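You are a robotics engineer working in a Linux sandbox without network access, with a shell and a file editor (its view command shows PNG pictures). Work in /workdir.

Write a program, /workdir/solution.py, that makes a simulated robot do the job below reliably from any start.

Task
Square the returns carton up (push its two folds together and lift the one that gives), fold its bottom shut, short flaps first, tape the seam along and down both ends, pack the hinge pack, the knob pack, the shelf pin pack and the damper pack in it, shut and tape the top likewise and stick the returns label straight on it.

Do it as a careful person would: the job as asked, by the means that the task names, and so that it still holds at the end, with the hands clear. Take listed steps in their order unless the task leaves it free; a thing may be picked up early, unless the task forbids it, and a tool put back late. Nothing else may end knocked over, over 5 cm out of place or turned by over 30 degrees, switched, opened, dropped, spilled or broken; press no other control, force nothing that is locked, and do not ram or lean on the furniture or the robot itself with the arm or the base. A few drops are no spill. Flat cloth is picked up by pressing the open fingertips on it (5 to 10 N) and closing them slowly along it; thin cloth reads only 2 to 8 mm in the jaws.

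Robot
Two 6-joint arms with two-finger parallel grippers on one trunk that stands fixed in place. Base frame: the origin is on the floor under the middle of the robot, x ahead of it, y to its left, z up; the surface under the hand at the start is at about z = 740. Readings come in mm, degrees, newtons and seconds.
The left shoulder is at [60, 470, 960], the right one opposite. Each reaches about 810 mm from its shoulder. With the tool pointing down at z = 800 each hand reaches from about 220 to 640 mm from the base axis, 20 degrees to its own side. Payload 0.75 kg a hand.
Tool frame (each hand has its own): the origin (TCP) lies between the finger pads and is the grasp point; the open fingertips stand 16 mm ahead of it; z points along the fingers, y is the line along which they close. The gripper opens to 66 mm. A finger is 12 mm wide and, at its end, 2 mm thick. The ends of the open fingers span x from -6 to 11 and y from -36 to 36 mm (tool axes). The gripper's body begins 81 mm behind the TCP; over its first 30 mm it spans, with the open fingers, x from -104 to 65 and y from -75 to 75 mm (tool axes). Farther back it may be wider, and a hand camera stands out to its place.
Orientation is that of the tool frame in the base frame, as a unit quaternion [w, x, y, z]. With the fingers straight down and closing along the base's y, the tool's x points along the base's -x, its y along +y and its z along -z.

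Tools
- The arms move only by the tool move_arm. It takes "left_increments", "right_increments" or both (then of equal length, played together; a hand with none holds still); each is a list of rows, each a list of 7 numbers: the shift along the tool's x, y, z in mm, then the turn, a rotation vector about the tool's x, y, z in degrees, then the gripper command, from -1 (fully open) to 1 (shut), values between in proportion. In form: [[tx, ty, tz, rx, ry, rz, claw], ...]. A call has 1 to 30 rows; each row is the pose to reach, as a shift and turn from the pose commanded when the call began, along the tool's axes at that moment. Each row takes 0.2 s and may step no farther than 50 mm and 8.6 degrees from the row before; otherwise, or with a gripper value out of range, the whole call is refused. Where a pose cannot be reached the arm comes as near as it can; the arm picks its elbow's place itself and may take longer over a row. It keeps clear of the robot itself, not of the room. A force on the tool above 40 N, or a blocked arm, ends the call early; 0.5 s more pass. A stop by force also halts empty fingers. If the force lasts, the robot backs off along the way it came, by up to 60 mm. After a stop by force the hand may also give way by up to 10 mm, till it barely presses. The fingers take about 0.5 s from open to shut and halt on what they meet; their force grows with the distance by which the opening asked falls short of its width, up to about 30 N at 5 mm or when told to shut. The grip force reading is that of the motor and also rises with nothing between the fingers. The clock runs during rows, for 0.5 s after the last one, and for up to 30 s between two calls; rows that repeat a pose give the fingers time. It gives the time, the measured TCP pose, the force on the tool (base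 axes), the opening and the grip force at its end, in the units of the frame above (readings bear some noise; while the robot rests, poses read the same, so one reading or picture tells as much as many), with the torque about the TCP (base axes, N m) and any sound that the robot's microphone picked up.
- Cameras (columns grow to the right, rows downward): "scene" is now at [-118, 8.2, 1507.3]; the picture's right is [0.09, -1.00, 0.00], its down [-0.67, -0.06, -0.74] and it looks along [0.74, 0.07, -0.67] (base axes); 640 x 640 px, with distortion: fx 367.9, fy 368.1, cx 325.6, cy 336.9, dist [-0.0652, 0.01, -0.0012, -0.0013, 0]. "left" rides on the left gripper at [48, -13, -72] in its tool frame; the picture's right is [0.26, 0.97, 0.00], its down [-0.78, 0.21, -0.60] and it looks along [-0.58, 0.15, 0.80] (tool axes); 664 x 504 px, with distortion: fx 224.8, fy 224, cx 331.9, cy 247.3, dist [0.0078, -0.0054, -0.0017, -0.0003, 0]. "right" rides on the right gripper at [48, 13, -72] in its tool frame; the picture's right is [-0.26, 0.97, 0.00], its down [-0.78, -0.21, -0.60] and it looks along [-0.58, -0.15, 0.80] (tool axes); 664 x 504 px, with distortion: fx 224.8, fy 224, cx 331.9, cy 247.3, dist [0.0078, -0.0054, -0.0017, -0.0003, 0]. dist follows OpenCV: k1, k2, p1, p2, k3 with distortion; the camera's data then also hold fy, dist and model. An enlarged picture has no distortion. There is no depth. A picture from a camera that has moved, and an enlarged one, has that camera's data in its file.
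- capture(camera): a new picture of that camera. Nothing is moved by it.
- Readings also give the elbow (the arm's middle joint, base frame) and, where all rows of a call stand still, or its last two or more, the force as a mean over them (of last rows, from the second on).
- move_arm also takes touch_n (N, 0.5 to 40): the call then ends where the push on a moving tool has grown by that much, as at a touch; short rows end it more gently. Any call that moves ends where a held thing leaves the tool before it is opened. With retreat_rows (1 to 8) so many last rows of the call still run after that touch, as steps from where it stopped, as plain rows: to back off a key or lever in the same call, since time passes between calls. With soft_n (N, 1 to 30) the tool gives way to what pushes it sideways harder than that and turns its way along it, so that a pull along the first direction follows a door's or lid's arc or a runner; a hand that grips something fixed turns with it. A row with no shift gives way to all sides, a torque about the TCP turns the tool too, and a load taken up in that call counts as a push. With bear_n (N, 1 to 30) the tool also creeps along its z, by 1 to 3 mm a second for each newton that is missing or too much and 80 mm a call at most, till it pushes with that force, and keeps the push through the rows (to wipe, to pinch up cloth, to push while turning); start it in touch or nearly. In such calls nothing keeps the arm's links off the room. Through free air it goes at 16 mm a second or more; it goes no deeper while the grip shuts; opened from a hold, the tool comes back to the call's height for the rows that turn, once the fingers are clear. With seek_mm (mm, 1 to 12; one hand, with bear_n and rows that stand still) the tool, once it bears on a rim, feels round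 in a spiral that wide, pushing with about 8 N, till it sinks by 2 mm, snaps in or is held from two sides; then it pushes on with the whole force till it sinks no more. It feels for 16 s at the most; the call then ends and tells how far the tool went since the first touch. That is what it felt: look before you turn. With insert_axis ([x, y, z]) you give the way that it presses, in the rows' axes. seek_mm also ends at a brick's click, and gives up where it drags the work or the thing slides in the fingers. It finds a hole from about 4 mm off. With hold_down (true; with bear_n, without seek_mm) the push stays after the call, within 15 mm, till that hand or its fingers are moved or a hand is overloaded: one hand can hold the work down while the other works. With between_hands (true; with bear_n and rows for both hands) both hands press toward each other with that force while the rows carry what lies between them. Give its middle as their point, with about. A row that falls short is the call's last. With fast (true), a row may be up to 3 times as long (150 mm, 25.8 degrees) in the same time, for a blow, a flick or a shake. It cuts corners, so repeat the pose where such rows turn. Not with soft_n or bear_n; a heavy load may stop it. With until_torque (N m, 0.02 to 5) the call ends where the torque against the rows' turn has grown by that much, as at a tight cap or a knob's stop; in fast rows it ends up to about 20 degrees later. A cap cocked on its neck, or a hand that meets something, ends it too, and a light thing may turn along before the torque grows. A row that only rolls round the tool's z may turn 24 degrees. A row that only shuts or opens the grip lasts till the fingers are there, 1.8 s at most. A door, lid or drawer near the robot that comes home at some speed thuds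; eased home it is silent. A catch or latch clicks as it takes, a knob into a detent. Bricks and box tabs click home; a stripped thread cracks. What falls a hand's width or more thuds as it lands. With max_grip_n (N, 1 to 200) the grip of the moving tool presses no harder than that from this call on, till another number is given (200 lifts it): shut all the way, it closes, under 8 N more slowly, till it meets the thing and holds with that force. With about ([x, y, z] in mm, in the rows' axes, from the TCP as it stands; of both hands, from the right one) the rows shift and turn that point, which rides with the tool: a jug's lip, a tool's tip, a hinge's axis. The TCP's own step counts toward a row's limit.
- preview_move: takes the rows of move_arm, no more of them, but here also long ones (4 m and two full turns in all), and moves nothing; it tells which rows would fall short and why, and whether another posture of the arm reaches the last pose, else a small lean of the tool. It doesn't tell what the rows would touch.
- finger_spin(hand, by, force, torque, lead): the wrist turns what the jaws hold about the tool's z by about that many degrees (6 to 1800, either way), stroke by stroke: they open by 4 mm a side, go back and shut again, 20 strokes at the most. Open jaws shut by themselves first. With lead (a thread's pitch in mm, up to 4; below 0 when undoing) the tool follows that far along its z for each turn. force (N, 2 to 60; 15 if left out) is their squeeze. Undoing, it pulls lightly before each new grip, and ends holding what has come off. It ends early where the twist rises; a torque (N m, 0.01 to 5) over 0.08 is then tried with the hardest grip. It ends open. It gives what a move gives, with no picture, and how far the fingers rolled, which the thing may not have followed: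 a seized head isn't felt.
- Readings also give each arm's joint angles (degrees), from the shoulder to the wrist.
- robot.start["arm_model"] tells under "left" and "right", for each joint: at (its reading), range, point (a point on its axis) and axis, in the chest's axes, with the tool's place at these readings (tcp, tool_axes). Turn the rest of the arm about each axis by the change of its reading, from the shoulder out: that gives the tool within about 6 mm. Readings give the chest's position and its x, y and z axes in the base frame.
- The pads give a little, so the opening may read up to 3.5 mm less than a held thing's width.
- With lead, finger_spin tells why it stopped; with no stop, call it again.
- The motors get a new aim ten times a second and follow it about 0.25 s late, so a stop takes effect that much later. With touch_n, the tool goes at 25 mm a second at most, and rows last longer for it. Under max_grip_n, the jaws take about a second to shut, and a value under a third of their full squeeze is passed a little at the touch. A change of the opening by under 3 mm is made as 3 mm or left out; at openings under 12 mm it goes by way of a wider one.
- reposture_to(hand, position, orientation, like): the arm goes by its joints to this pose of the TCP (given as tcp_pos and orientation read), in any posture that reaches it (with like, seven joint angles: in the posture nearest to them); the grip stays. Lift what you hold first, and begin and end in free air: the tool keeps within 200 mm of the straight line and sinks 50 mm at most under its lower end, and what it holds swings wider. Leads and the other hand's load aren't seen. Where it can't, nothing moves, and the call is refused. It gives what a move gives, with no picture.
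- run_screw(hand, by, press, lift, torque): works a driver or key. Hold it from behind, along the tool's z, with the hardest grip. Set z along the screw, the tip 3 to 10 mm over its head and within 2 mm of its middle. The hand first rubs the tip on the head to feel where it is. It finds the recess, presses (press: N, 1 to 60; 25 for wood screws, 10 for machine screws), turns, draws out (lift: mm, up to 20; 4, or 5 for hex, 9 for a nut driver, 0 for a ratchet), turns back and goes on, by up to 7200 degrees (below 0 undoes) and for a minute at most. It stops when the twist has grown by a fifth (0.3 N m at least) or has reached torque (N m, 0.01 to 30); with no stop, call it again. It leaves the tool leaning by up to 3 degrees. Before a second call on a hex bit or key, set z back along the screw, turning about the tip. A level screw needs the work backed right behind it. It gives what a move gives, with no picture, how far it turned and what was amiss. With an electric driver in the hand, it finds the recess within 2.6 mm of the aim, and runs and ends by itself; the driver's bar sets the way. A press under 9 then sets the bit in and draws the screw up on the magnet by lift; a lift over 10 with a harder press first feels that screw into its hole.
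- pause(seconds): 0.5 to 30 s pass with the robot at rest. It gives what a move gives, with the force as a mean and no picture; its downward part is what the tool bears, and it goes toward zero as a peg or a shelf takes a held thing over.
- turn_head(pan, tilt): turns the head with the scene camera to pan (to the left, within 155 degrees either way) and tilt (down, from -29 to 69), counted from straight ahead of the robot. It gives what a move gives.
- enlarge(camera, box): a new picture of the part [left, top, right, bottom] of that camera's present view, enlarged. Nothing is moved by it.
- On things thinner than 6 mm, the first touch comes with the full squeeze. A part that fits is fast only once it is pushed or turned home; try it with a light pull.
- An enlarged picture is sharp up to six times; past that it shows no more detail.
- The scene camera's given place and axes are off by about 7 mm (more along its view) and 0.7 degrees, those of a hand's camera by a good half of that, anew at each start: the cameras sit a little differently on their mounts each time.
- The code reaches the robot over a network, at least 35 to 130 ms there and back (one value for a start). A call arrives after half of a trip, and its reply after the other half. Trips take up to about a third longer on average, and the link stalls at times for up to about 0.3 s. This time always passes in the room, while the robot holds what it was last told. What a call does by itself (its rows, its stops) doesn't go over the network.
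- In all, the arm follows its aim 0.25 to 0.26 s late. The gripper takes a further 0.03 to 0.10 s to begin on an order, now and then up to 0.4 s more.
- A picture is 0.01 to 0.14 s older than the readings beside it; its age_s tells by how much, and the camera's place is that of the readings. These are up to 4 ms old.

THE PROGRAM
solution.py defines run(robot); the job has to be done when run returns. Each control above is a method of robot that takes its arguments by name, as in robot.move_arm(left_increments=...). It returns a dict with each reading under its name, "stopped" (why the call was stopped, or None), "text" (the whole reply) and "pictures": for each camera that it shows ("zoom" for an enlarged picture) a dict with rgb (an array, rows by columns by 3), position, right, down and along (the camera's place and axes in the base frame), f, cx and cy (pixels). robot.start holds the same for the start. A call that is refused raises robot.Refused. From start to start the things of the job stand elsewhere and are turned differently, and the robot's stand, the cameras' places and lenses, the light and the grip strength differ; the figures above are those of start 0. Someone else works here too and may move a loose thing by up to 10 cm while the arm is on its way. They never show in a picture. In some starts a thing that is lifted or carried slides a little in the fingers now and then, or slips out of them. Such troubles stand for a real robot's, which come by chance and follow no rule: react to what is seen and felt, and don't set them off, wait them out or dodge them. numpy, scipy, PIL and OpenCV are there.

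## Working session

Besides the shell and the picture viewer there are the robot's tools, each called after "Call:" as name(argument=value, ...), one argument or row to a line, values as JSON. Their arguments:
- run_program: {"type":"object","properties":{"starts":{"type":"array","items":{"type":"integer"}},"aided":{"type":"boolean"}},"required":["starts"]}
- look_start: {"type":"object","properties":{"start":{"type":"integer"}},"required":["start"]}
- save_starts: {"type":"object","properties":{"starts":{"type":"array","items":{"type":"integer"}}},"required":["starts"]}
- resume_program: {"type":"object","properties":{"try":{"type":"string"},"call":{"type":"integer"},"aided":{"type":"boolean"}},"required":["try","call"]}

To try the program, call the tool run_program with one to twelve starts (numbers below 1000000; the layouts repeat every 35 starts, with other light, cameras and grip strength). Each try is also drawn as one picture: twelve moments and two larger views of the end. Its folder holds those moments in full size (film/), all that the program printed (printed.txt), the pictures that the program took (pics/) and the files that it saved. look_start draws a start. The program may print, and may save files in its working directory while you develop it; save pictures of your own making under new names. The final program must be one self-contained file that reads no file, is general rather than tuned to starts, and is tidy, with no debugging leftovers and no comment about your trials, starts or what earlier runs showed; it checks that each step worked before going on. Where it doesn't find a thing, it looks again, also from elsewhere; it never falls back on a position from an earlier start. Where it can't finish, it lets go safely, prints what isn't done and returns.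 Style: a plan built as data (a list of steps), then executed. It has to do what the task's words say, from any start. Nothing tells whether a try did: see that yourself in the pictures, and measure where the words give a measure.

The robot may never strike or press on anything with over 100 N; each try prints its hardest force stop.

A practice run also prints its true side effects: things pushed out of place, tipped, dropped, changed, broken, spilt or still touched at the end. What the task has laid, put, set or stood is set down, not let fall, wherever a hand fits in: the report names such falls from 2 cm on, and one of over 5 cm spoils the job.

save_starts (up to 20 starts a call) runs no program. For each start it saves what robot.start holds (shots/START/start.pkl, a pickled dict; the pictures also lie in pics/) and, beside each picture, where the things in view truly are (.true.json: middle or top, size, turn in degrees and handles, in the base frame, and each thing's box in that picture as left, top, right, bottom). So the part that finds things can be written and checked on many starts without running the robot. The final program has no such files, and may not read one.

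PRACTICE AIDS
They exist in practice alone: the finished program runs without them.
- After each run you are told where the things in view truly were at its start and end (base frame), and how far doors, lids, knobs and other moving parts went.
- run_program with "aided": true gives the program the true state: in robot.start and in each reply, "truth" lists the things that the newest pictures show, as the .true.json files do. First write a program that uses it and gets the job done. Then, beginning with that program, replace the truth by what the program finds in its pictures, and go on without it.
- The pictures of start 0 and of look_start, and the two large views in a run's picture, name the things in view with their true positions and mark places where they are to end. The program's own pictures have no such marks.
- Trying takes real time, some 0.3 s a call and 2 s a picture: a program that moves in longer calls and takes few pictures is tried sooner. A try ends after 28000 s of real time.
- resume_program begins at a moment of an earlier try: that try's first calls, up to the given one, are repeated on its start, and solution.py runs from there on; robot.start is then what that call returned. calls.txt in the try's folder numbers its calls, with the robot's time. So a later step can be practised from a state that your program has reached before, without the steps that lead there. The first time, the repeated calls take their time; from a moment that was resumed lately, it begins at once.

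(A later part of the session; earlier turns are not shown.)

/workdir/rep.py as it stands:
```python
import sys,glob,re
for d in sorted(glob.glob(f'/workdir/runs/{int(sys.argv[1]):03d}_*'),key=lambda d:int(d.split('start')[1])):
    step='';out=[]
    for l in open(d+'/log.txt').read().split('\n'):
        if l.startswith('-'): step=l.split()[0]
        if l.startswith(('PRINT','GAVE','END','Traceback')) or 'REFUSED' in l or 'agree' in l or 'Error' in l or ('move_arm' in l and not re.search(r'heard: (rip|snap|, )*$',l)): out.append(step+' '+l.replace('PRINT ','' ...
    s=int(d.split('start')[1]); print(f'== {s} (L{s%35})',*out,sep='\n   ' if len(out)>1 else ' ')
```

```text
make room for the carton: a move ended early (stopped in row 5 (right hand): the held thing left the tool; the commanded pose is now the measured one)
make room for the carton: a move ended early (stopped in row 5 (right hand): the held thing left the tool; the commanded pose is now the measured one)

start 57: the program ran to its end; ended at 1136 s after 484 calls; force stops 0; side effects: none; picture: runs/065_start57/film.png
truly, at the start (base frame, mm): returns carton middle [346.0, -146.0, 742.0], turned -84.0 degrees; hinge pack middle [348.0, 95.0, 759.0], turned 25.0 degrees; returns carton inside top [302.0, -151.0, 828.0], turned -84.0 degrees; knob pack middle [345.0, 240.0, 758.0], turned 84.0 degrees; shelf pin pack middle [521.0, 0.0, 755.0], turned 69.0 degrees; damper pack middle [465.0, 197.0, 756.0], turned 36.0 degrees; returns label middle [636.0, 156.0, 815.0], turned -126.0 degrees; returns carton left wall middle [343.0, -112.0, 749.0], turned to 2.0 degrees (shut 90.0, open 0.0); returns carton left bottom flap middle [253.0, -121.0, 749.0], turned to 0.0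 degrees (shut 90.0, open 0.0); returns carton front bottom flap middle [253.0, -156.0, 742.0], turned to 0.0 degrees (shut 90.0, open 0.0); returns carton back wall middle [363.0, -315.0, 752.0], turned to 178.0 degrees (shut 90.0, open 0.0); returns carton back bottom flap middle [270.0, -325.0, 752.0], turned to 0.0 degrees (shut 90.0, open 0.0); returns carton left top flap middle [432.0, -102.0, 749.0], turned to 0.0 degrees (shut 90.0, open 0.0); returns carton front top flap middle [439.0, -137.0, 742.0], turned to 0.0 degrees (shut 90.0, open 0.0); returns carton back top flap middle [457.0, -306.0, 752.0], turned to 0.0 degrees (shut 90.0, open 0.0); label feeder middle [657.0, 140.0, 777.0], turned -126.0 degrees
truly, at the end (base frame, mm): returns carton middle [442.0, -66.0, 792.0], turned -35.0 degrees; returns label middle [370.0, -177.0, 845.0], turned -124.0 degrees; red tape gun middle [470.0, -577.0, 769.0], turned 10.0 degrees; returns carton back top flap middle [373.0, -177.0, 843.0], turned to 90.2 degrees (shut 90.0, open 0.0); returns carton right top flap middle [459.0, -185.0, 839.0], turned to 89.9 degrees (shut 90.0, open 0.0); returns carton back wall middle [348.0, -212.0, 792.0], turned to 92.3 degrees (shut 90.0, open 0.0); returns carton right wall middle [495.0, -208.0, 792.0], turned to 87.7 degrees (shut 90.0, open 0.0)
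truly, parts that move: returns carton left wall turns from 90 (shut) to 0 (open) degrees: 2 at the start, 2 to 117.8 on the way, 87.7 at the end; returns carton left bottom flap turns from 90 (shut) to 0 (open) degrees: 0 at the start, 0 to 103.3 on the way, 89.7 at the end; returns carton front bottom flap turns from 90 (shut) to 0 (open) degrees: 0 at the start, -1.3 to 90.3 on the way, 90 at the end; returns carton back wall turns from 90 (shut) to 0 (open) degrees: 178 at the start, 62.2 to 178 on the way, 92.3 at the end; returns carton back bottom flap turns from 90 (shut) to 0 (open) degrees: 0 at the start, -0.8 to 90.3 on the way, 90 at the end; returns carton left top flap turns from 90 (shut) to 0 (open) degrees: 0 at the start, 0 to 104.2 on the way, 89.9 at the end; returns carton front top flap turns from 90 (shut) to 0 (open) degrees: 0 at the start, -0.7 to 90.3 on the way, 90.2 at the end; returns carton back top flap turns from 90 (shut) to 0 (open) degrees: 0 at the start, -1.7 to 90.3 on the way, 90.2 at the end
make room for the carton: the shelf pin pack has been moved

start 59: the program ran to its end; ended at 1158 s after 524 calls; force stops 0; side effects: none; picture: runs/065_start59/film.png
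truly, at the start (base frame, mm): returns carton middle [358.0, -131.0, 742.0], turned -85.0 degrees; hinge pack middle [489.0, 161.0, 759.0], turned 171.0 degrees; returns carton inside top [313.0, -135.0, 828.0], turned -85.0 degrees; knob pack middle [352.0, 173.0, 758.0], turned 129.0 degrees; shelf pin pack middle [400.0, 44.0, 755.0], turned -95.0 degrees; damper pack middle [505.0, 301.0, 756.0], turned 153.0 degrees; returns label middle [622.0, 116.0, 815.0], turned -116.0 degrees; returns carton left wall middle [355.0, -96.0, 749.0], turned to 2.0 degrees (shut 90.0, open 0.0); returns carton left bottom flap middle [265.0, -104.0, 749.0], turned to 0.0 degrees (shut 90.0, open 0.0); returns carton front bottom flap middle [264.0, -139.0, 742.0], turned to 0.0 degrees (shut 90.0, open 0.0); returns carton left top flap middle [444.0, -89.0, 749.0], turned to 0.0 degrees (shut 90.0, open 0.0); returns carton front top flap middle [451.0, -123.0, 742.0], turned to 0.0 degrees (shut 90.0, open 0.0); returns carton back wall middle [372.0, -300.0, 752.0], turned to 178.0 degrees (shut 90.0, open 0.0); returns carton back bottom flap middle [279.0, -308.0, 752.0], turned to 0.0 degrees (shut 90.0, open 0.0); returns carton back top flap middle [466.0, -292.0, 752.0], turned to 0.0 degrees (shut 90.0, open 0.0); label feeder middle [645.0, 104.0, 777.0], turned -116.0 degrees
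truly, at the end (base frame, mm): returns carton middle [445.0, -68.0, 792.0], turned -35.0 degrees; returns label middle [373.0, -177.0, 845.0], turned -125.0 degrees; red tape gun middle [470.0, -578.0, 769.0], turned 11.0 degrees; returns carton back top flap middle [375.0, -179.0, 843.0], turned to 90.2 degrees (shut 90.0, open 0.0); returns carton right top flap middle [461.0, -188.0, 839.0], turned to 89.9 degrees (shut 90.0, open 0.0); returns carton back wall middle [351.0, -214.0, 792.0], turned to 92.3 degrees (shut 90.0, open 0.0); returns carton right wall middle [497.0, -212.0, 792.0], turned to 87.7 degrees (shut 90.0, open 0.0)
truly, parts that move: returns carton left wall turns from 90 (shut) to 0 (open) degrees: 2 at the start, 2 to 116.6 on the way, 87.7 at the end; returns carton left bottom flap turns from 90 (shut) to 0 (open) degrees: 0 at the start, 0 to 103.7 on the way, 89.7 at the end; returns carton front bottom flap turns from 90 (shut) to 0 (open) degrees: 0 at the start, -1.4 to 90.3 on the way, 90 at the end; returns carton left top flap turns from 90 (shut) to 0 (open) degrees: 0 at the start, 0 to 104.7 on the way, 89.9 at the end; returns carton front top flap turns from 90 (shut) to 0 (open) degrees: 0 at the start, 0 to 90.3 on the way, 90.2 at the end; returns carton back wall turns from 90 (shut) to 0 (open) degrees: 178 at the start, 63.4 to 178 on the way, 92.3 at the end; returns carton back bottom flap turns from 90 (shut) to 0 (open) degrees: 0 at the start, -1.3 to 90.3 on the way, 90 at the end; returns carton back top flap turns from 90 (shut) to 0 (open) degrees: 0 at the start, -1.9 to 90.3 on the way, 90.2 at the end
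pack the knob pack: a move ended early (stopped in row 5 (left hand): the held thing left the tool; the commanded pose is now the measured one)
pack the knob pack: a move ended early (stopped in row 5 (left hand): the held thing left the tool; the commanded pose is now the measured one)

start 60: the program ran to its end; ended at 1088 s after 477 calls; force stops 0; side effects: none; picture: runs/065_start60/film.png
truly, at the start (base frame, mm): returns carton middle [321.0, -170.0, 742.0], turned -75.0 degrees; hinge pack middle [276.0, 35.0, 759.0], turned -70.0 degrees; returns carton inside top [278.0, -181.0, 828.0], turned -75.0 degrees; knob pack middle [312.0, 173.0, 758.0], turned -3.0 degrees; shelf pin pack middle [429.0, 71.0, 755.0], turned -174.0 degrees; damper pack middle [462.0, 157.0, 756.0], turned -100.0 degrees; returns label middle [565.0, 138.0, 815.0], turned -103.0 degrees; returns carton back top flap middle [456.0, -309.0, 752.0], turned to 0.0 degrees (shut 90.0, open 0.0); returns carton back wall middle [366.0, -334.0, 752.0], turned to 178.0 degrees (shut 90.0, open 0.0); returns carton front top flap middle [411.0, -145.0, 742.0], turned to 0.0 degrees (shut 90.0, open 0.0); returns carton left top flap middle [399.0, -112.0, 749.0], turned to 0.0 degrees (shut 90.0, open 0.0); returns carton back bottom flap middle [275.0, -358.0, 752.0], turned to 0.0 degrees (shut 90.0, open 0.0); returns carton left wall middle [312.0, -136.0, 749.0], turned to 2.0 degrees (shut 90.0, open 0.0); returns carton front bottom flap middle [230.0, -194.0, 742.0], turned to 0.0 degrees (shut 90.0, open 0.0); returns carton left bottom flap middle [225.0, -159.0, 749.0], turned to 0.0 degrees (shut 90.0, open 0.0); carton leaflet middle [799.0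, -274.0, 873.0], turned -101.0 degrees
truly, at the end (base frame, mm): returns carton middle [443.0, -67.0, 792.0], turned -35.0 degrees; returns label middle [374.0, -179.0, 845.0], turned -123.0 degrees; red tape gun middle [419.0, -627.0, 769.0], turned 10.0 degrees; returns carton back top flap middle [374.0, -178.0, 843.0], turned to 90.2 degrees (shut 90.0, open 0.0); returns carton right top flap middle [460.0, -186.0, 839.0], turned to 90.0 degrees (shut 90.0, open 0.0); returns carton back wall middle [350.0, -214.0, 792.0], turned to 92.3 degrees (shut 90.0, open 0.0); returns carton right wall middle [497.0, -209.0, 792.0], turned to 87.7 degrees (shut 90.0, open 0.0)
truly, parts that move: returns carton back top flap turns from 90 (shut) to 0 (open) degrees: 0 at the start, -2.3 to 90.3 on the way, 90.2 at the end; returns carton back wall turns from 90 (shut) to 0 (open) degrees: 178 at the start, 61.3 to 178 on the way, 92.3 at the end; returns carton front top flap turns from 90 (shut) to 0 (open) degrees: 0 at the start, -0.1 to 90.3 on the way, 90.2 at the end; returns carton left top flap turns from 90 (shut) to 0 (open) degrees: 0 at the start, 0 to 104.6 on the way, 90 at the end; returns carton back bottom flap turns from 90 (shut) to 0 (open) degrees: 0 at the start, -0.7 to 90.3 on the way, 90 at the end; returns carton left wall turns from 90 (shut) to 0 (open) degrees: 2 at the start, 2 to 118.7 on the way, 87.7 at the end; returns carton front bottom flap turns from 90 (shut) to 0 (open) degrees: 0 at the start, -0.8 to 90.3 on the way, 90 at the end; returns carton left bottom flap turns from 90 (shut) to 0 (open) degrees: 0 at the start, 0 to 105.1 on the way, 89.7 at the end

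start 61: the program ran to its end; ended at 1123 s after 479 calls; force stops 0; side effects: none; picture: runs/065_start61/film.png
truly, at the start (base frame, mm): returns carton middle [389.0, -148.0, 742.0], turned -78.0 degrees; hinge pack middle [260.0, 86.0, 759.0], turned -161.0 degrees; returns carton inside top [345.0, -157.0, 828.0], turned -78.0 degrees; knob pack middle [254.0, 245.0, 758.0], turned 4.0 degrees; shelf pin pack middle [380.0, 37.0, 755.0], turned 119.0 degrees; damper pack middle [364.0, 250.0, 756.0], turned 9.0 degrees; returns label middle [556.0, 18.0, 815.0], turned -76.0 degrees; returns carton front bottom flap middle [297.0, -167.0, 742.0], turned to 0.0 degrees (shut 90.0, open 0.0); returns carton left bottom flap middle [293.0, -132.0, 749.0], turned to 0.0 degrees (shut 90.0, open 0.0); returns carton left wall middle [382.0, -114.0, 749.0], turned to 2.0 degrees (shut 90.0, open 0.0); returns carton back wall middle [423.0, -314.0, 752.0], turned to 178.0 degrees (shut 90.0, open 0.0); returns carton back bottom flap middle [331.0, -333.0, 752.0], turned to 0.0 degrees (shut 90.0, open 0.0); returns carton front top flap middle [481.0, -129.0, 742.0], turned to 0.0 degrees (shut 90.0, open 0.0); returns carton left top flap middle [470.0, -96.0, 749.0], turned to 0.0 degrees (shut 90.0, open 0.0); returns carton back top flap middle [515.0, -296.0, 752.0], turned to 0.0 degrees (shut 90.0, open 0.0); label feeder middle [581.0, 24.0, 777.0], turned -76.0 degrees
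truly, at the end (base frame, mm): returns carton middle [439.0, -110.0, 792.0], turned -35.0 degrees; returns label middle [356.0, -208.0, 845.0], turned -123.0 degrees; returns carton back top flap middle [370.0, -220.0, 843.0], turned to 90.2 degrees (shut 90.0, open 0.0); returns carton right top flap middle [456.0, -229.0, 839.0], turned to 89.9 degrees (shut 90.0, open 0.0); red tape gun middle [371.0, -626.0, 769.0], turned 10.0 degrees; returns carton back wall middle [345.0, -256.0, 792.0], turned to 92.3 degrees (shut 90.0, open 0.0); returns carton right wall middle [492.0, -252.0, 792.0], turned to 87.7 degrees (shut 90.0, open 0.0); returns carton front top flap middle [414.0, -145.0, 843.0], turned to 90.2 degrees (shut 90.0, open 0.0); returns carton left top flap middle [329.0, -137.0, 839.0], turned to 89.9 degrees (shut 90.0, open 0.0)
truly, parts that move: returns carton front bottom flap turns from 90 (shut) to 0 (open) degrees: 0 at the start, -1.5 to 90.3 on the way, 90 at the end; returns carton left bottom flap turns from 90 (shut) to 0 (open) degrees: 0 at the start, 0 to 103.4 on the way, 89.7 at the end; returns carton left wall turns from 90 (shut) to 0 (open) degrees: 2 at the start, 2 to 116.7 on the way, 87.7 at the end; returns carton back wall turns from 90 (shut) to 0 (open) degrees: 178 at the start, 63.3 to 178 on the way, 92.3 at the end; returns carton back bottom flap turns from 90 (shut) to 0 (open) degrees: 0 at the start, -1.5 to 90.3 on the way, 90 at the end; returns carton front top flap turns from 90 (shut) to 0 (open) degrees: 0 at the start, 0 to 90.3 on the way, 90.2 at the end; returns carton left top flap turns from 90 (shut) to 0 (open) degrees: 0 at the start, 0 to 104.4 on the way, 89.9 at the end; returns carton back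 top flap turns from 90 (shut) to 0 (open) degrees: 0 at the start, -1.6 to 90.3 on the way, 90.2 at the end

start 62: the program ran to its end; ended at 1075 s after 481 calls; force stops 0; side effects: none; picture: runs/065_start62/film.png
truly, at the start (base frame, mm): returns carton middle [450.0, -165.0, 742.0], turned -90.0 degrees; hinge pack middle [341.0, 58.0, 759.0], turned 10.0 degrees; returns carton inside top [405.0, -165.0, 828.0], turned -90.0 degrees; knob pack middle [365.0, 248.0, 758.0], turned 156.0 degrees; shelf pin pack middle [478.0, 8.0, 755.0], turned 34.0 degrees; damper pack middle [466.0, 160.0, 756.0], turned 163.0 degrees; returns label middle [595.0, 80.0, 815.0], turned -90.0 degrees; returns carton back bottom flap middle [356.0, -335.0, 752.0], turned to 0.0 degrees (shut 90.0, open 0.0); returns carton back wall middle [450.0, -335.0, 752.0], turned to 178.0 degrees (shut 90.0, open 0.0); returns carton front bottom flap middle [356.0, -165.0, 742.0], turned to 0.0 degrees (shut 90.0, open 0.0); returns carton left bottom flap middle [360.0, -130.0, 749.0], turned to 0.0 degrees (shut 90.0, open 0.0); returns carton left wall middle [450.0, -130.0, 749.0], turned to 2.0 degrees (shut 90.0, open 0.0); returns carton back top flap middle [544.0, -335.0, 752.0], turned to 0.0 degrees (shut 90.0, open 0.0); returns carton front top flap middle [544.0, -165.0, 742.0], turned to 0.0 degrees (shut 90.0, open 0.0); returns carton left top flap middle [540.0, -130.0, 749.0], turned to 0.0 degrees (shut 90.0, open 0.0); label feeder middle [621.0, 80.0, 777.0], turned -90.0 degrees
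truly, at the end (base frame, mm): returns carton middle [445.0, -68.0, 792.0], turned -34.0 degrees; returns label middle [376.0, -177.0, 845.0], turned -123.0 degrees; returns carton back top flap middle [378.0, -180.0, 843.0], turned to 90.2 degrees (shut 90.0, open 0.0); red tape gun middle [470.0, -630.0, 769.0], turned 10.0 degrees; returns carton right top flap middle [464.0, -188.0, 839.0], turned to 89.9 degrees (shut 90.0, open 0.0); returns carton back wall middle [354.0, -216.0, 792.0], turned to 92.3 degrees (shut 90.0, open 0.0); returns carton right wall middle [501.0, -210.0, 792.0], turned to 87.7 degrees (shut 90.0, open 0.0)
truly, parts that move: returns carton back bottom flap turns from 90 (shut) to 0 (open) degrees: 0 at the start, -0.6 to 90.3 on the way, 90 at the end; returns carton back wall turns from 90 (shut) to 0 (open) degrees: 178 at the start, 61.3 to 178 on the way, 92.3 at the end; returns carton front bottom flap turns from 90 (shut) to 0 (open) degrees: 0 at the start, -0.7 to 90.3 on the way, 90 at the end; returns carton left bottom flap turns from 90 (shut) to 0 (open) degrees: 0 at the start, 0 to 104.7 on the way, 89.7 at the end; returns carton left wall turns from 90 (shut) to 0 (open) degrees: 2 at the start, 2 to 118.7 on the way, 87.7 at the end; returns carton back top flap turns from 90 (shut) to 0 (open) degrees: 0 at the start, -1.9 to 90.3 on the way, 90.2 at the end; returns carton front top flap turns from 90 (shut) to 0 (open) degrees: 0 at the start, -0.1 to 90.3 on the way, 90.2 at the end; returns carton left top flap turns from 90 (shut) to 0 (open) degrees: 0 at the start, 0 to 104.2 on the way, 89.9 at the end
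```

```bash
cd /workdir && python3 rep.py 65 | cut -c1-150
```

```text
== 48 (L13)
   -14 #280 move_arm: stopped in row 5 (left hand): the held thing left the tool; the commanded pose is now the measured one
   -14 pack the knob pack: a move ended early (stopped in row 5 (left hand): the held thing left the tool; the commanded pose is now the 
   -24 END #498 t1138
== 50 (L15)
   -15 #326 move_arm: stopped in row 5 (left hand): the held thing left the tool; the commanded pose is now the measured one
   -15 pack the shelf pin pack: a move ended early (stopped in row 5 (left hand): the held thing left the tool; the commanded pose is now
   -22 tape the top: the right hand cannot work at [ 535. -676.  763.]
   -24 END #540 t1234
== 51 (L16)
   -1 make room for the carton: the shelf pin pack has been moved
   -24 END #470 t1034
== 52 (L17)
   -13 pack the hinge pack: the fingers have missed the hinge pack
   -24 END #507 t1116
== 53 (L18) -24 END #497 t1111
== 55 (L20)
   -1 #45 move_arm: stopped in row 5 (left hand): the held thing left the tool; the commanded pose is now the measured one
   -1 make room for the carton: a move ended early (stopped in row 5 (left hand): the held thing left the tool; the commanded pose is no
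   -24 END #506 t1099
== 56 (L21)
   -1 #45 move_arm: stopped in row 5 (left hand): the held thing left the tool; the commanded pose is now the measured one
   -1 make room for the carton: a move ended early (stopped in row 5 (left hand): the held thing left the tool; the commanded pose is no
   -1 make room for the carton: the hinge pack has been moved
   -1 #123 move_arm: stopped in row 5 (right hand): the held thing left the tool; the commanded pose is now the measured one
   -1 make room for the carton: a move ended early (stopped in row 5 (right hand): the held thing left the tool; the commanded pose is n
   -1 #141 move_arm: stopped in row 5 (right hand): the held thing left the tool; the commanded pose is now the measured one
   -1 make room for the carton: a move ended early (stopped in row 5 (right hand): the held thing left the tool; the commanded pose is n
   -24 END #605 t1259
== 57 (L22)
   -1 make room for the carton: the shelf pin pack has been moved
   -24 END #484 t1136
== 59 (L24)
   -14 #272 move_arm: stopped in row 5 (left hand): the held thing left the tool; the commanded pose is now the measured one
   -14 pack the knob pack: a move ended early (stopped in row 5 (left hand): the held thing left the tool; the commanded pose is now the 
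   -14 #297 move_arm: stopped in row 5 (left hand): the held thing left the tool; the commanded pose is now the measured one
   -14 pack the knob pack: a move ended early (stopped in row 5 (left hand): the held thing left the tool; the commanded pose is now the 
   -24 END #524 t1158
== 60 (L25) -24 END #477 t1088
== 61 (L26) -24 END #479 t1122
== 62 (L27) -24 END #481 t1075
```

```bash
cd /workdir && ls && wc -l prog/* && ls runs | tail -20 && python3 rep.py 065 | head -80
```

```text
a1.py
a2.py
a3.py
a4.py
a5.py
a6.py
a7.py
a8.py
build.py
dev
dry.py
ed.py
kin.py
lab.py
last.sh
mk.py
mont.py
my
old
pick_views.py
pics
prog
rep.py
runs
shots
solution.py
src
start0
tools.py
  149 prog/00_geometry.py
  164 prog/10_arm.py
  211 prog/20_vision.py
  111 prog/30_things.py
  240 prog/40_rig.py
  178 prog/50_job.py
  243 prog/60_carry.py
  304 prog/70_carton.py
  270 prog/80_tape.py
   90 prog/90_plan.py
 1960 total
061_start3
061_start5
061_start6
061_start7
061_start8
062_start6
063_start10
064_start7
065_start48
065_start50
065_start51
065_start52
065_start53
065_start55
065_start56
065_start57
065_start59
065_start60
065_start61
065_start62
== 48 (L13)
   -14 #280 move_arm: stopped in row 5 (left hand): the held thing left the tool; the commanded pose is now the measured one
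   -14 pack the knob pack: a move ended early (stopped in row 5 (left hand): the held thing left the tool; the commanded pose is now the 
   -24 END #498 t1138
== 50 (L15)
   -15 #326 move_arm: stopped in row 5 (left hand): the held thing left the tool; the commanded pose is now the measured one
   -15 pack the shelf pin pack: a move ended early (stopped in row 5 (left hand): the held thing left the tool; the commanded pose is now
   -22 tape the top: the right hand cannot work at [ 535. -676.  763.]
   -24 END #540 t1234
== 51 (L16)
   -1 make room for the carton: the shelf pin pack has been moved
   -24 END #470 t1034
== 52 (L17)
   -13 pack the hinge pack: the fingers have missed the hinge pack
   -24 END #507 t1116
== 53 (L18) -24 END #497 t1111
== 55 (L20)
   -1 #45 move_arm: stopped in row 5 (left hand): the held thing left the tool; the commanded pose is now the measured one
   -1 make room for the carton: a move ended early (stopped in row 5 (left hand): the held thing left the tool; the commanded pose is no
   -24 END #506 t1099
== 56 (L21)
   -1 #45 move_arm: stopped in row 5 (left hand): the held thing left the tool; the commanded pose is now the measured one
   -1 make room for the carton: a move ended early (stopped in row 5 (left hand): the held thing left the tool; the commanded pose is no
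   -1 make room for the carton: the hinge pack has been moved
   -1 #123 move_arm: stopped in row 5 (right hand): the held thing left the tool; the commanded pose is now the measured one
   -1 make room for the carton: a move ended early (stopped in row 5 (right hand): the held thing left the tool; the commanded pose is n
   -1 #141 move_arm: stopped in row 5 (right hand): the held thing left the tool; the commanded pose is now the measured one
   -1 make room for the carton: a move ended early (stopped in row 5 (right hand): the held thing left the tool; the commanded pose is n
   -24 END #605 t1259
== 57 (L22)
   -1 make room for the carton: the shelf pin pack has been moved
   -24 END #484 t1136
== 59 (L24)
   -14 #272 move_arm: stopped in row 5 (left hand): the held thing left the tool; the commanded pose is now the measured one
   -14 pack the knob pack: a move ended early (stopped in row 5 (left hand): the held thing left the tool; the commanded pose is now the 
   -14 #297 move_arm: stopped in row 5 (left hand): the held thing left the tool; the commanded pose is now the measured one
   -14 pack the knob pack: a move ended early (stopped in row 5 (left hand): the held thing left the tool; the commanded pose is now the 
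   -24 END #524 t1158
== 60 (L25) -24 END #477 t1088
== 61 (L26) -24 END #479 t1122
== 62 (L27) -24 END #481 t1075
```

```bash
cd /workdir && cat prog/00_geometry.py prog/10_arm.py
```

```text
"""Erects, tapes, packs, closes and labels a returns carton with two soft arms.

Lengths are in mm, angles in degrees and forces in N; places are in the base
frame unless a name says otherwise.  The job is the list of steps in PLAN, at
the end of the file.
"""
from functools import partial
from itertools import chain, product

import cv2
import numpy as np
from scipy.ndimage import binary_fill_holes
from scipy.optimize import least_squares
from scipy.spatial.transform import Rotation


class Trouble(Exception):
    """A step did not have the effect that it should have."""


class Unreachable(Trouble):
    """An arm cannot take a pose, or finds no clear way to it."""


# ------------------------------------------------------------------ geometry

X, Y, Z = np.eye(3)
TABLE = 740.0
CUBE = np.array([(x, y, z) for x in (-.5, .5) for y in (-.5, .5) for z in (-.5, .5)])


def vec(*numbers):
    return np.array(numbers, float)


def norm(v):
    return np.linalg.norm(v, axis=-1)


def unit(v):
    return np.asarray(v, float) / norm(v)


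def sin(degrees):
    return np.sin(np.radians(degrees))


def cos(degrees):
    return np.cos(np.radians(degrees))


def angle_of(x, y):
    return np.degrees(np.arctan2(y, x))


def wrap(degrees, period=360):
    return (degrees + period / 2) % period - period / 2


def turn(rotation_vector):
    """Rotation matrix of a rotation vector."""
    return cv2.Rodrigues(np.radians(np.asarray(rotation_vector, float)))[0]


def turn_of(matrix):
    """Rotation vector of a rotation matrix."""
    return np.degrees(Rotation.from_matrix(matrix).as_rotvec())


def axes(z, x=None, y=None):
    """Rotation matrix with this z axis, and its x or y axis as near as can be to the one given."""
    z = unit(z)
    x = unit(np.cross(np.cross(z, x) if y is None else y, z))
    return np.column_stack([x, np.cross(z, x), z])


class Pose:
    """A place p and a rotation R.  pose @ other chains poses, pose @ points maps points."""

    def __init__(self, p=(0, 0, 0), R=np.eye(3)):
        self.p, self.R = np.array(p, float), np.array(R, float)

    def __matmul__(self, other):
        if isinstance(other, Pose):
            return Pose(self @ other.p, self.R @ other.R)
        return self.p + np.asarray(other, float) @ self.R.T

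    def __add__(self, shift):
        return Pose(self.p + shift, self.R)

    def __sub__(self, shift):
        return Pose(self.p - shift, self.R)

    @property
    def inverse(self):
        return Pose(-self.p @ self.R, self.R.T)

    @property
    def yaw(self):
        return angle_of(*self.R[:2, 0])

    def nudged(self, change):
        """Shifted by change[:3] and turned by change[3:], in its own axes."""
        return self @ Pose(change[:3], turn(change[3:]))

    def slid(self, change):
        """Shifted by change[:2] over the table and turned by change[2] about the vertical."""
        return Pose(self.p + (change[0], change[1], 0), turn(change[2] * Z) @ self.R)

    def swung(self, rotation_vector, about):
        """Turned about an axis through the point `about`."""
        R = turn(rotation_vector)
        return Pose(about + R @ (self.p - about), R @ self.R)

    def toward(self, other, share):
        return Pose(self.p + share * (other.p - self.p), self.R @ turn(share * turn_of(self.R.T @ other.R)))


def placing(point, at, R):
    """The pose with rotation R that brings its own `point` to the place `at`."""
    return Pose(np.asarray(at, float) - R @ np.asarray(point, float), R)


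def apart(one, other, period=360):
    """How far two poses on the table differ: the shift, plus 1 mm for each degree of turn."""
    return norm((one.p - other.p)[:2]) + abs(wrap(one.yaw - other.yaw, period))


def block(centre, size):
    """Corners of a box."""
    return np.asarray(centre, float) + CUBE * size


def drum(centre, radius, height, sides=24):
    """Corners of a prism that stands for an upright cylinder."""
    around = np.arange(sides) * 360 / sides
    rim = radius * np.column_stack([cos(around), sin(around), 0 * around])
    return np.asarray(centre, float) + np.vstack([rim - Z * height / 2, rim + Z * height / 2])


def box_distance(box, points):
    """Signed distance of points from a box, given as (pose of its middle, size)."""
    pose, size = box
    beyond = np.abs((points - pose.p) @ pose.R) - np.asarray(size) / 2
    return norm(np.maximum(beyond, 0)) + np.minimum(beyond.max(-1), 0)


def gap_to(boxes, points):
    return min((box_distance(box, points).min() for box in boxes), default=np.inf)
# ---------------------------------------------------------------------- arms

HANDS = ("left", "right")
OPEN = 66.0
TIP = vec(3, 0, 15.5)  # the end of the shut fingers, in the tool frame
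LINKS = [vec(0, 0, 0), vec(59.55, 0, 300), vec(0, 0, 200), vec(0, 0, 100), vec(0, 0, 104.7), vec(0, 0, 95.1)]
LIMITS = np.array([(-175, 175), (-104, 70), (16, 178), (-175, 175), (-105, 126), (-175, 175)], float)
LINK_WEIGHTS = [(1, vec(21, 0, 226), 7.7), (2, vec(0, 0, 106), 3.1), (3, vec(0, 0, 51), 4.0),
                (4, vec(0, 0, 47), 1.1), (5, vec(-12, 0, -15), 5.9)]
STIFFNESS = vec(1.08, 4.7, 4.0, 1.35, 1.5, 0.5)  # N m for each degree that a joint is off its aim
NOTHING = np.zeros((0, 4))
REST = vec(0, -15, 95, 0, 90, 0)  # a posture that leaves the table free


def other_hand(hand):
    return HANDS[hand == "left"]


def joint_turns(axis, degrees):
    """Rotation matrices about the y or z axis for an array of angles."""
    i, j = (0, 1) if axis == 2 else (2, 0)
    R = np.zeros(np.shape(degrees) + (3, 3))
    R[..., axis, axis] = 1
    R[..., i, i] = R[..., j, j] = cos(degrees)
    R[..., j, i] = sin(degrees)
    R[..., i, j] = -R[..., j, i]
    return R


class Arm:
    """One arm: its kinematics, what its readings are off by, and what it was last told.

    Joint angles are always as the motors read them; poses are where the tool truly is.
    """

    def __init__(self, name):
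        self.name = name
        self.side = 1 if name == "right" else -1
        self.shoulder = vec(60, -470 * self.side, 960)
        self.error = np.zeros(12)  # joint zeros, then shift and turn of the shoulder
        self.camera = None  # pose of the hand's camera in the tool frame
        self.joints = REST  # as last read
        self.goal = REST  # where they should be
        self.aim = REST  # what the motors were told, to get them there
        self.drift = np.zeros(6)  # the way that each joint last went, from -1 to 1
        self.effort = np.zeros(6)  # joint torques with which the tool is pressing
        self.opening, self.squeeze = OPEN, 200
        self.load = None  # (weight, its place in the tool frame)
        self.carried = NOTHING  # balls around what the hand holds, in the tool frame

    def chain(self, q):
        """Joint places (the last is the TCP), joint axes and link rotations for postures q."""
        places, joint_axes, links = [self.shoulder + 0 * q[..., :3]], [], []
        R = np.eye(3)
        for k, axis in enumerate((2, 1, 1, 2, 1, 2)):
            sign = self.side if axis == 2 else 1
            R = R @ joint_turns(axis, sign * q[..., k])
            joint_axes.append(sign * R[..., axis])
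            links.append(R)
            places.append(places[-1] + R @ LINKS[k])
        return np.array(places), np.array(joint_axes), links

    def nominal(self, q):
        places, _, links = self.chain(q)
        return Pose(places[-1], links[-1])

    def footing(self, error):
        return placing(self.shoulder, self.shoulder + error[6:9], turn(error[9:]))

    def pose_at(self, q, error=None):
        error = self.error if error is None else error
        return self.footing(error) @ self.nominal(q + error[:6])

    @property
    def pose(self):
        return self.pose_at(self.joints)

    @property
    def target(self):
        return self.pose_at(self.goal)

    def nominal_postures(self, pose):
        """The two wrist postures that give a pose; none if it is too far off."""
        wrist = pose.p - pose.R[:, 2] * (LINKS[4][2] + LINKS[5][2]) - self.shoulder
        upper, fore, span = norm(LINKS[1]), LINKS[2][2] + LINKS[3][2], norm(wrist)
        if not 20 < span < upper + fore:
            return []
        crook = angle_of(LINKS[1][2], LINKS[1][0])
        waist = angle_of(*wrist[:2])
        lift = np.degrees(np.arccos((upper ** 2 + span ** 2 - fore ** 2) / (2 * upper * span)))
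        shoulder = angle_of(wrist[2], norm(wrist[:2])) - lift - crook
        elbow = 180 + crook - np.degrees(np.arccos((upper ** 2 + fore ** 2 - span ** 2) / (2 * upper * fore)))
        M = (turn(waist * Z) @ turn((shoulder + elbow) * Y)).T @ pose.R
        roll, spin = angle_of(M[0, 2], M[1, 2]), angle_of(-M[2, 0], M[2, 1])
        bend = angle_of(M[2, 2], norm(M[:2, 2]))
        return [vec(self.side * waist, shoulder, elbow, self.side * wrap(roll + flip), sign * bend,
                    self.side * wrap(spin + flip)) for flip, sign in ((0, 1), (180, -1))]

    def postures(self, pose, margin=3):
        """The postures within the joints' ranges that bring the tool to a pose."""
        found = [q - self.error[:6] for q in self.nominal_postures(self.footing(self.error).inverse @ pose)]
        return [q for q in found if np.all((q > LIMITS[:, 0] + margin) & (q < LIMITS[:, 1] - margin))]

    def posture(self, pose, near):
        found = self.postures(pose)
        if not found:
            raise Unreachable(f"the {self.name} hand cannot reach {pose.p.round()}")
        return min(found, key=lambda q: np.abs(q - near).sum())

    def track(self, q, poses):
        """Postures, close together, that take the tool from posture q straight through the poses."""
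        way = [q]
        for pose in poses:
            start = self.pose_at(way[-1])
            count = int(max(norm(pose.p - start.p) / 12, norm(turn_of(start.R.T @ pose.R)) / 4)) + 1
            for k in range(count):
                way.append(self.posture(start.toward(pose, (k + 1) / count), way[-1]))
                if np.abs(way[-1] - way[-2]).max() > 35:
                    raise Unreachable(f"the {self.name} wrist would have to flip on the way")
        return np.array(way)

    def torques(self, q, force, at):
        """Joint torques of a force on the tool point `at`."""
        places, joint_axes, links = self.chain(q)
        return np.cross(joint_axes, places[-1] + links[-1] @ at - places[:-1]) @ force / 1000

    def lag(self, q, drift):
        """How far weight and friction keep the joints off their aim."""
        places, joint_axes, links = self.chain(q)
        own = np.zeros(6)
        for k, point, weight in LINK_WEIGHTS:
            lever = np.cross(joint_axes, places[k] + links[k] @ point - places[:-1])
            own[:k + 1] -= weight * lever[:k + 1, 2] / 1000
        extra = self.torques(q, -self.load[0] * Z, self.load[1]) if self.load else np.zeros(6)
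        sag = vec(0, .26, 0, 0, 0, 0) + vec(0, .12, .12, .75, .2, .5) * own + extra / STIFFNESS
        friction = vec(.12, .29, .1, .13, .12, .18) + vec(0, .08, .08, .15, .1, 0) * np.abs(own + extra)
        return sag - drift * friction

    def hand_balls(self, opening):
        """Balls (x, y, z, radius) that cover the hand, in the tool frame."""
        fingers = [(x, side * (opening / 2 + y), z, r) for side in (-1, 1)
                   for x, y, z, r in ((3, 1, 11, 4.5), (2, 4, -2, 8), (0, 8, -19, 13), (0, 13, -40, 17), (0, 13, -65, 18))]
        rail = [(x, y, -98, 18) for x in (-16, 16) for y in (-52, -26, 0, 26, 52)]
        rest = [(51, 13 * self.side, -76, 14), (-79, 0, -106, 29), (-45, 0, -115, 18),
                (0, 0, -135, 30), (0, 0, -168, 32), (0, 0, -200, 40)]
        return fingers + rail + rest

    def balls(self, q, opening=None, carried=None):
        """Centres (for each posture in q) and radii of balls that cover the hand, its load and the forearm."""
        places, _, links = self.chain(np.atleast_2d(q) + self.error[:6])
        hand = np.vstack([self.hand_balls(self.opening if opening is None else opening),
                          self.carried if carried is None else carried])
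        along = np.linspace(0, .88, 8)[:, None]
        centres = np.concatenate([places[-1][:, None] + hand[:, :3] @ links[-1].transpose(0, 2, 1),
                                  places[2][:, None] * (1 - along) + places[4][:, None] * along], axis=1)
        return self.footing(self.error) @ centres, np.r_[hand[:, 3], np.full(len(along), 36)]


class Press(Pose):
    """A waypoint at which the tool's point `at` is also to press with a force."""

    def __init__(self, pose, force, at=TIP):
        super().__init__(pose.p, pose.R)
        self.force, self.at = np.asarray(force, float), at
```

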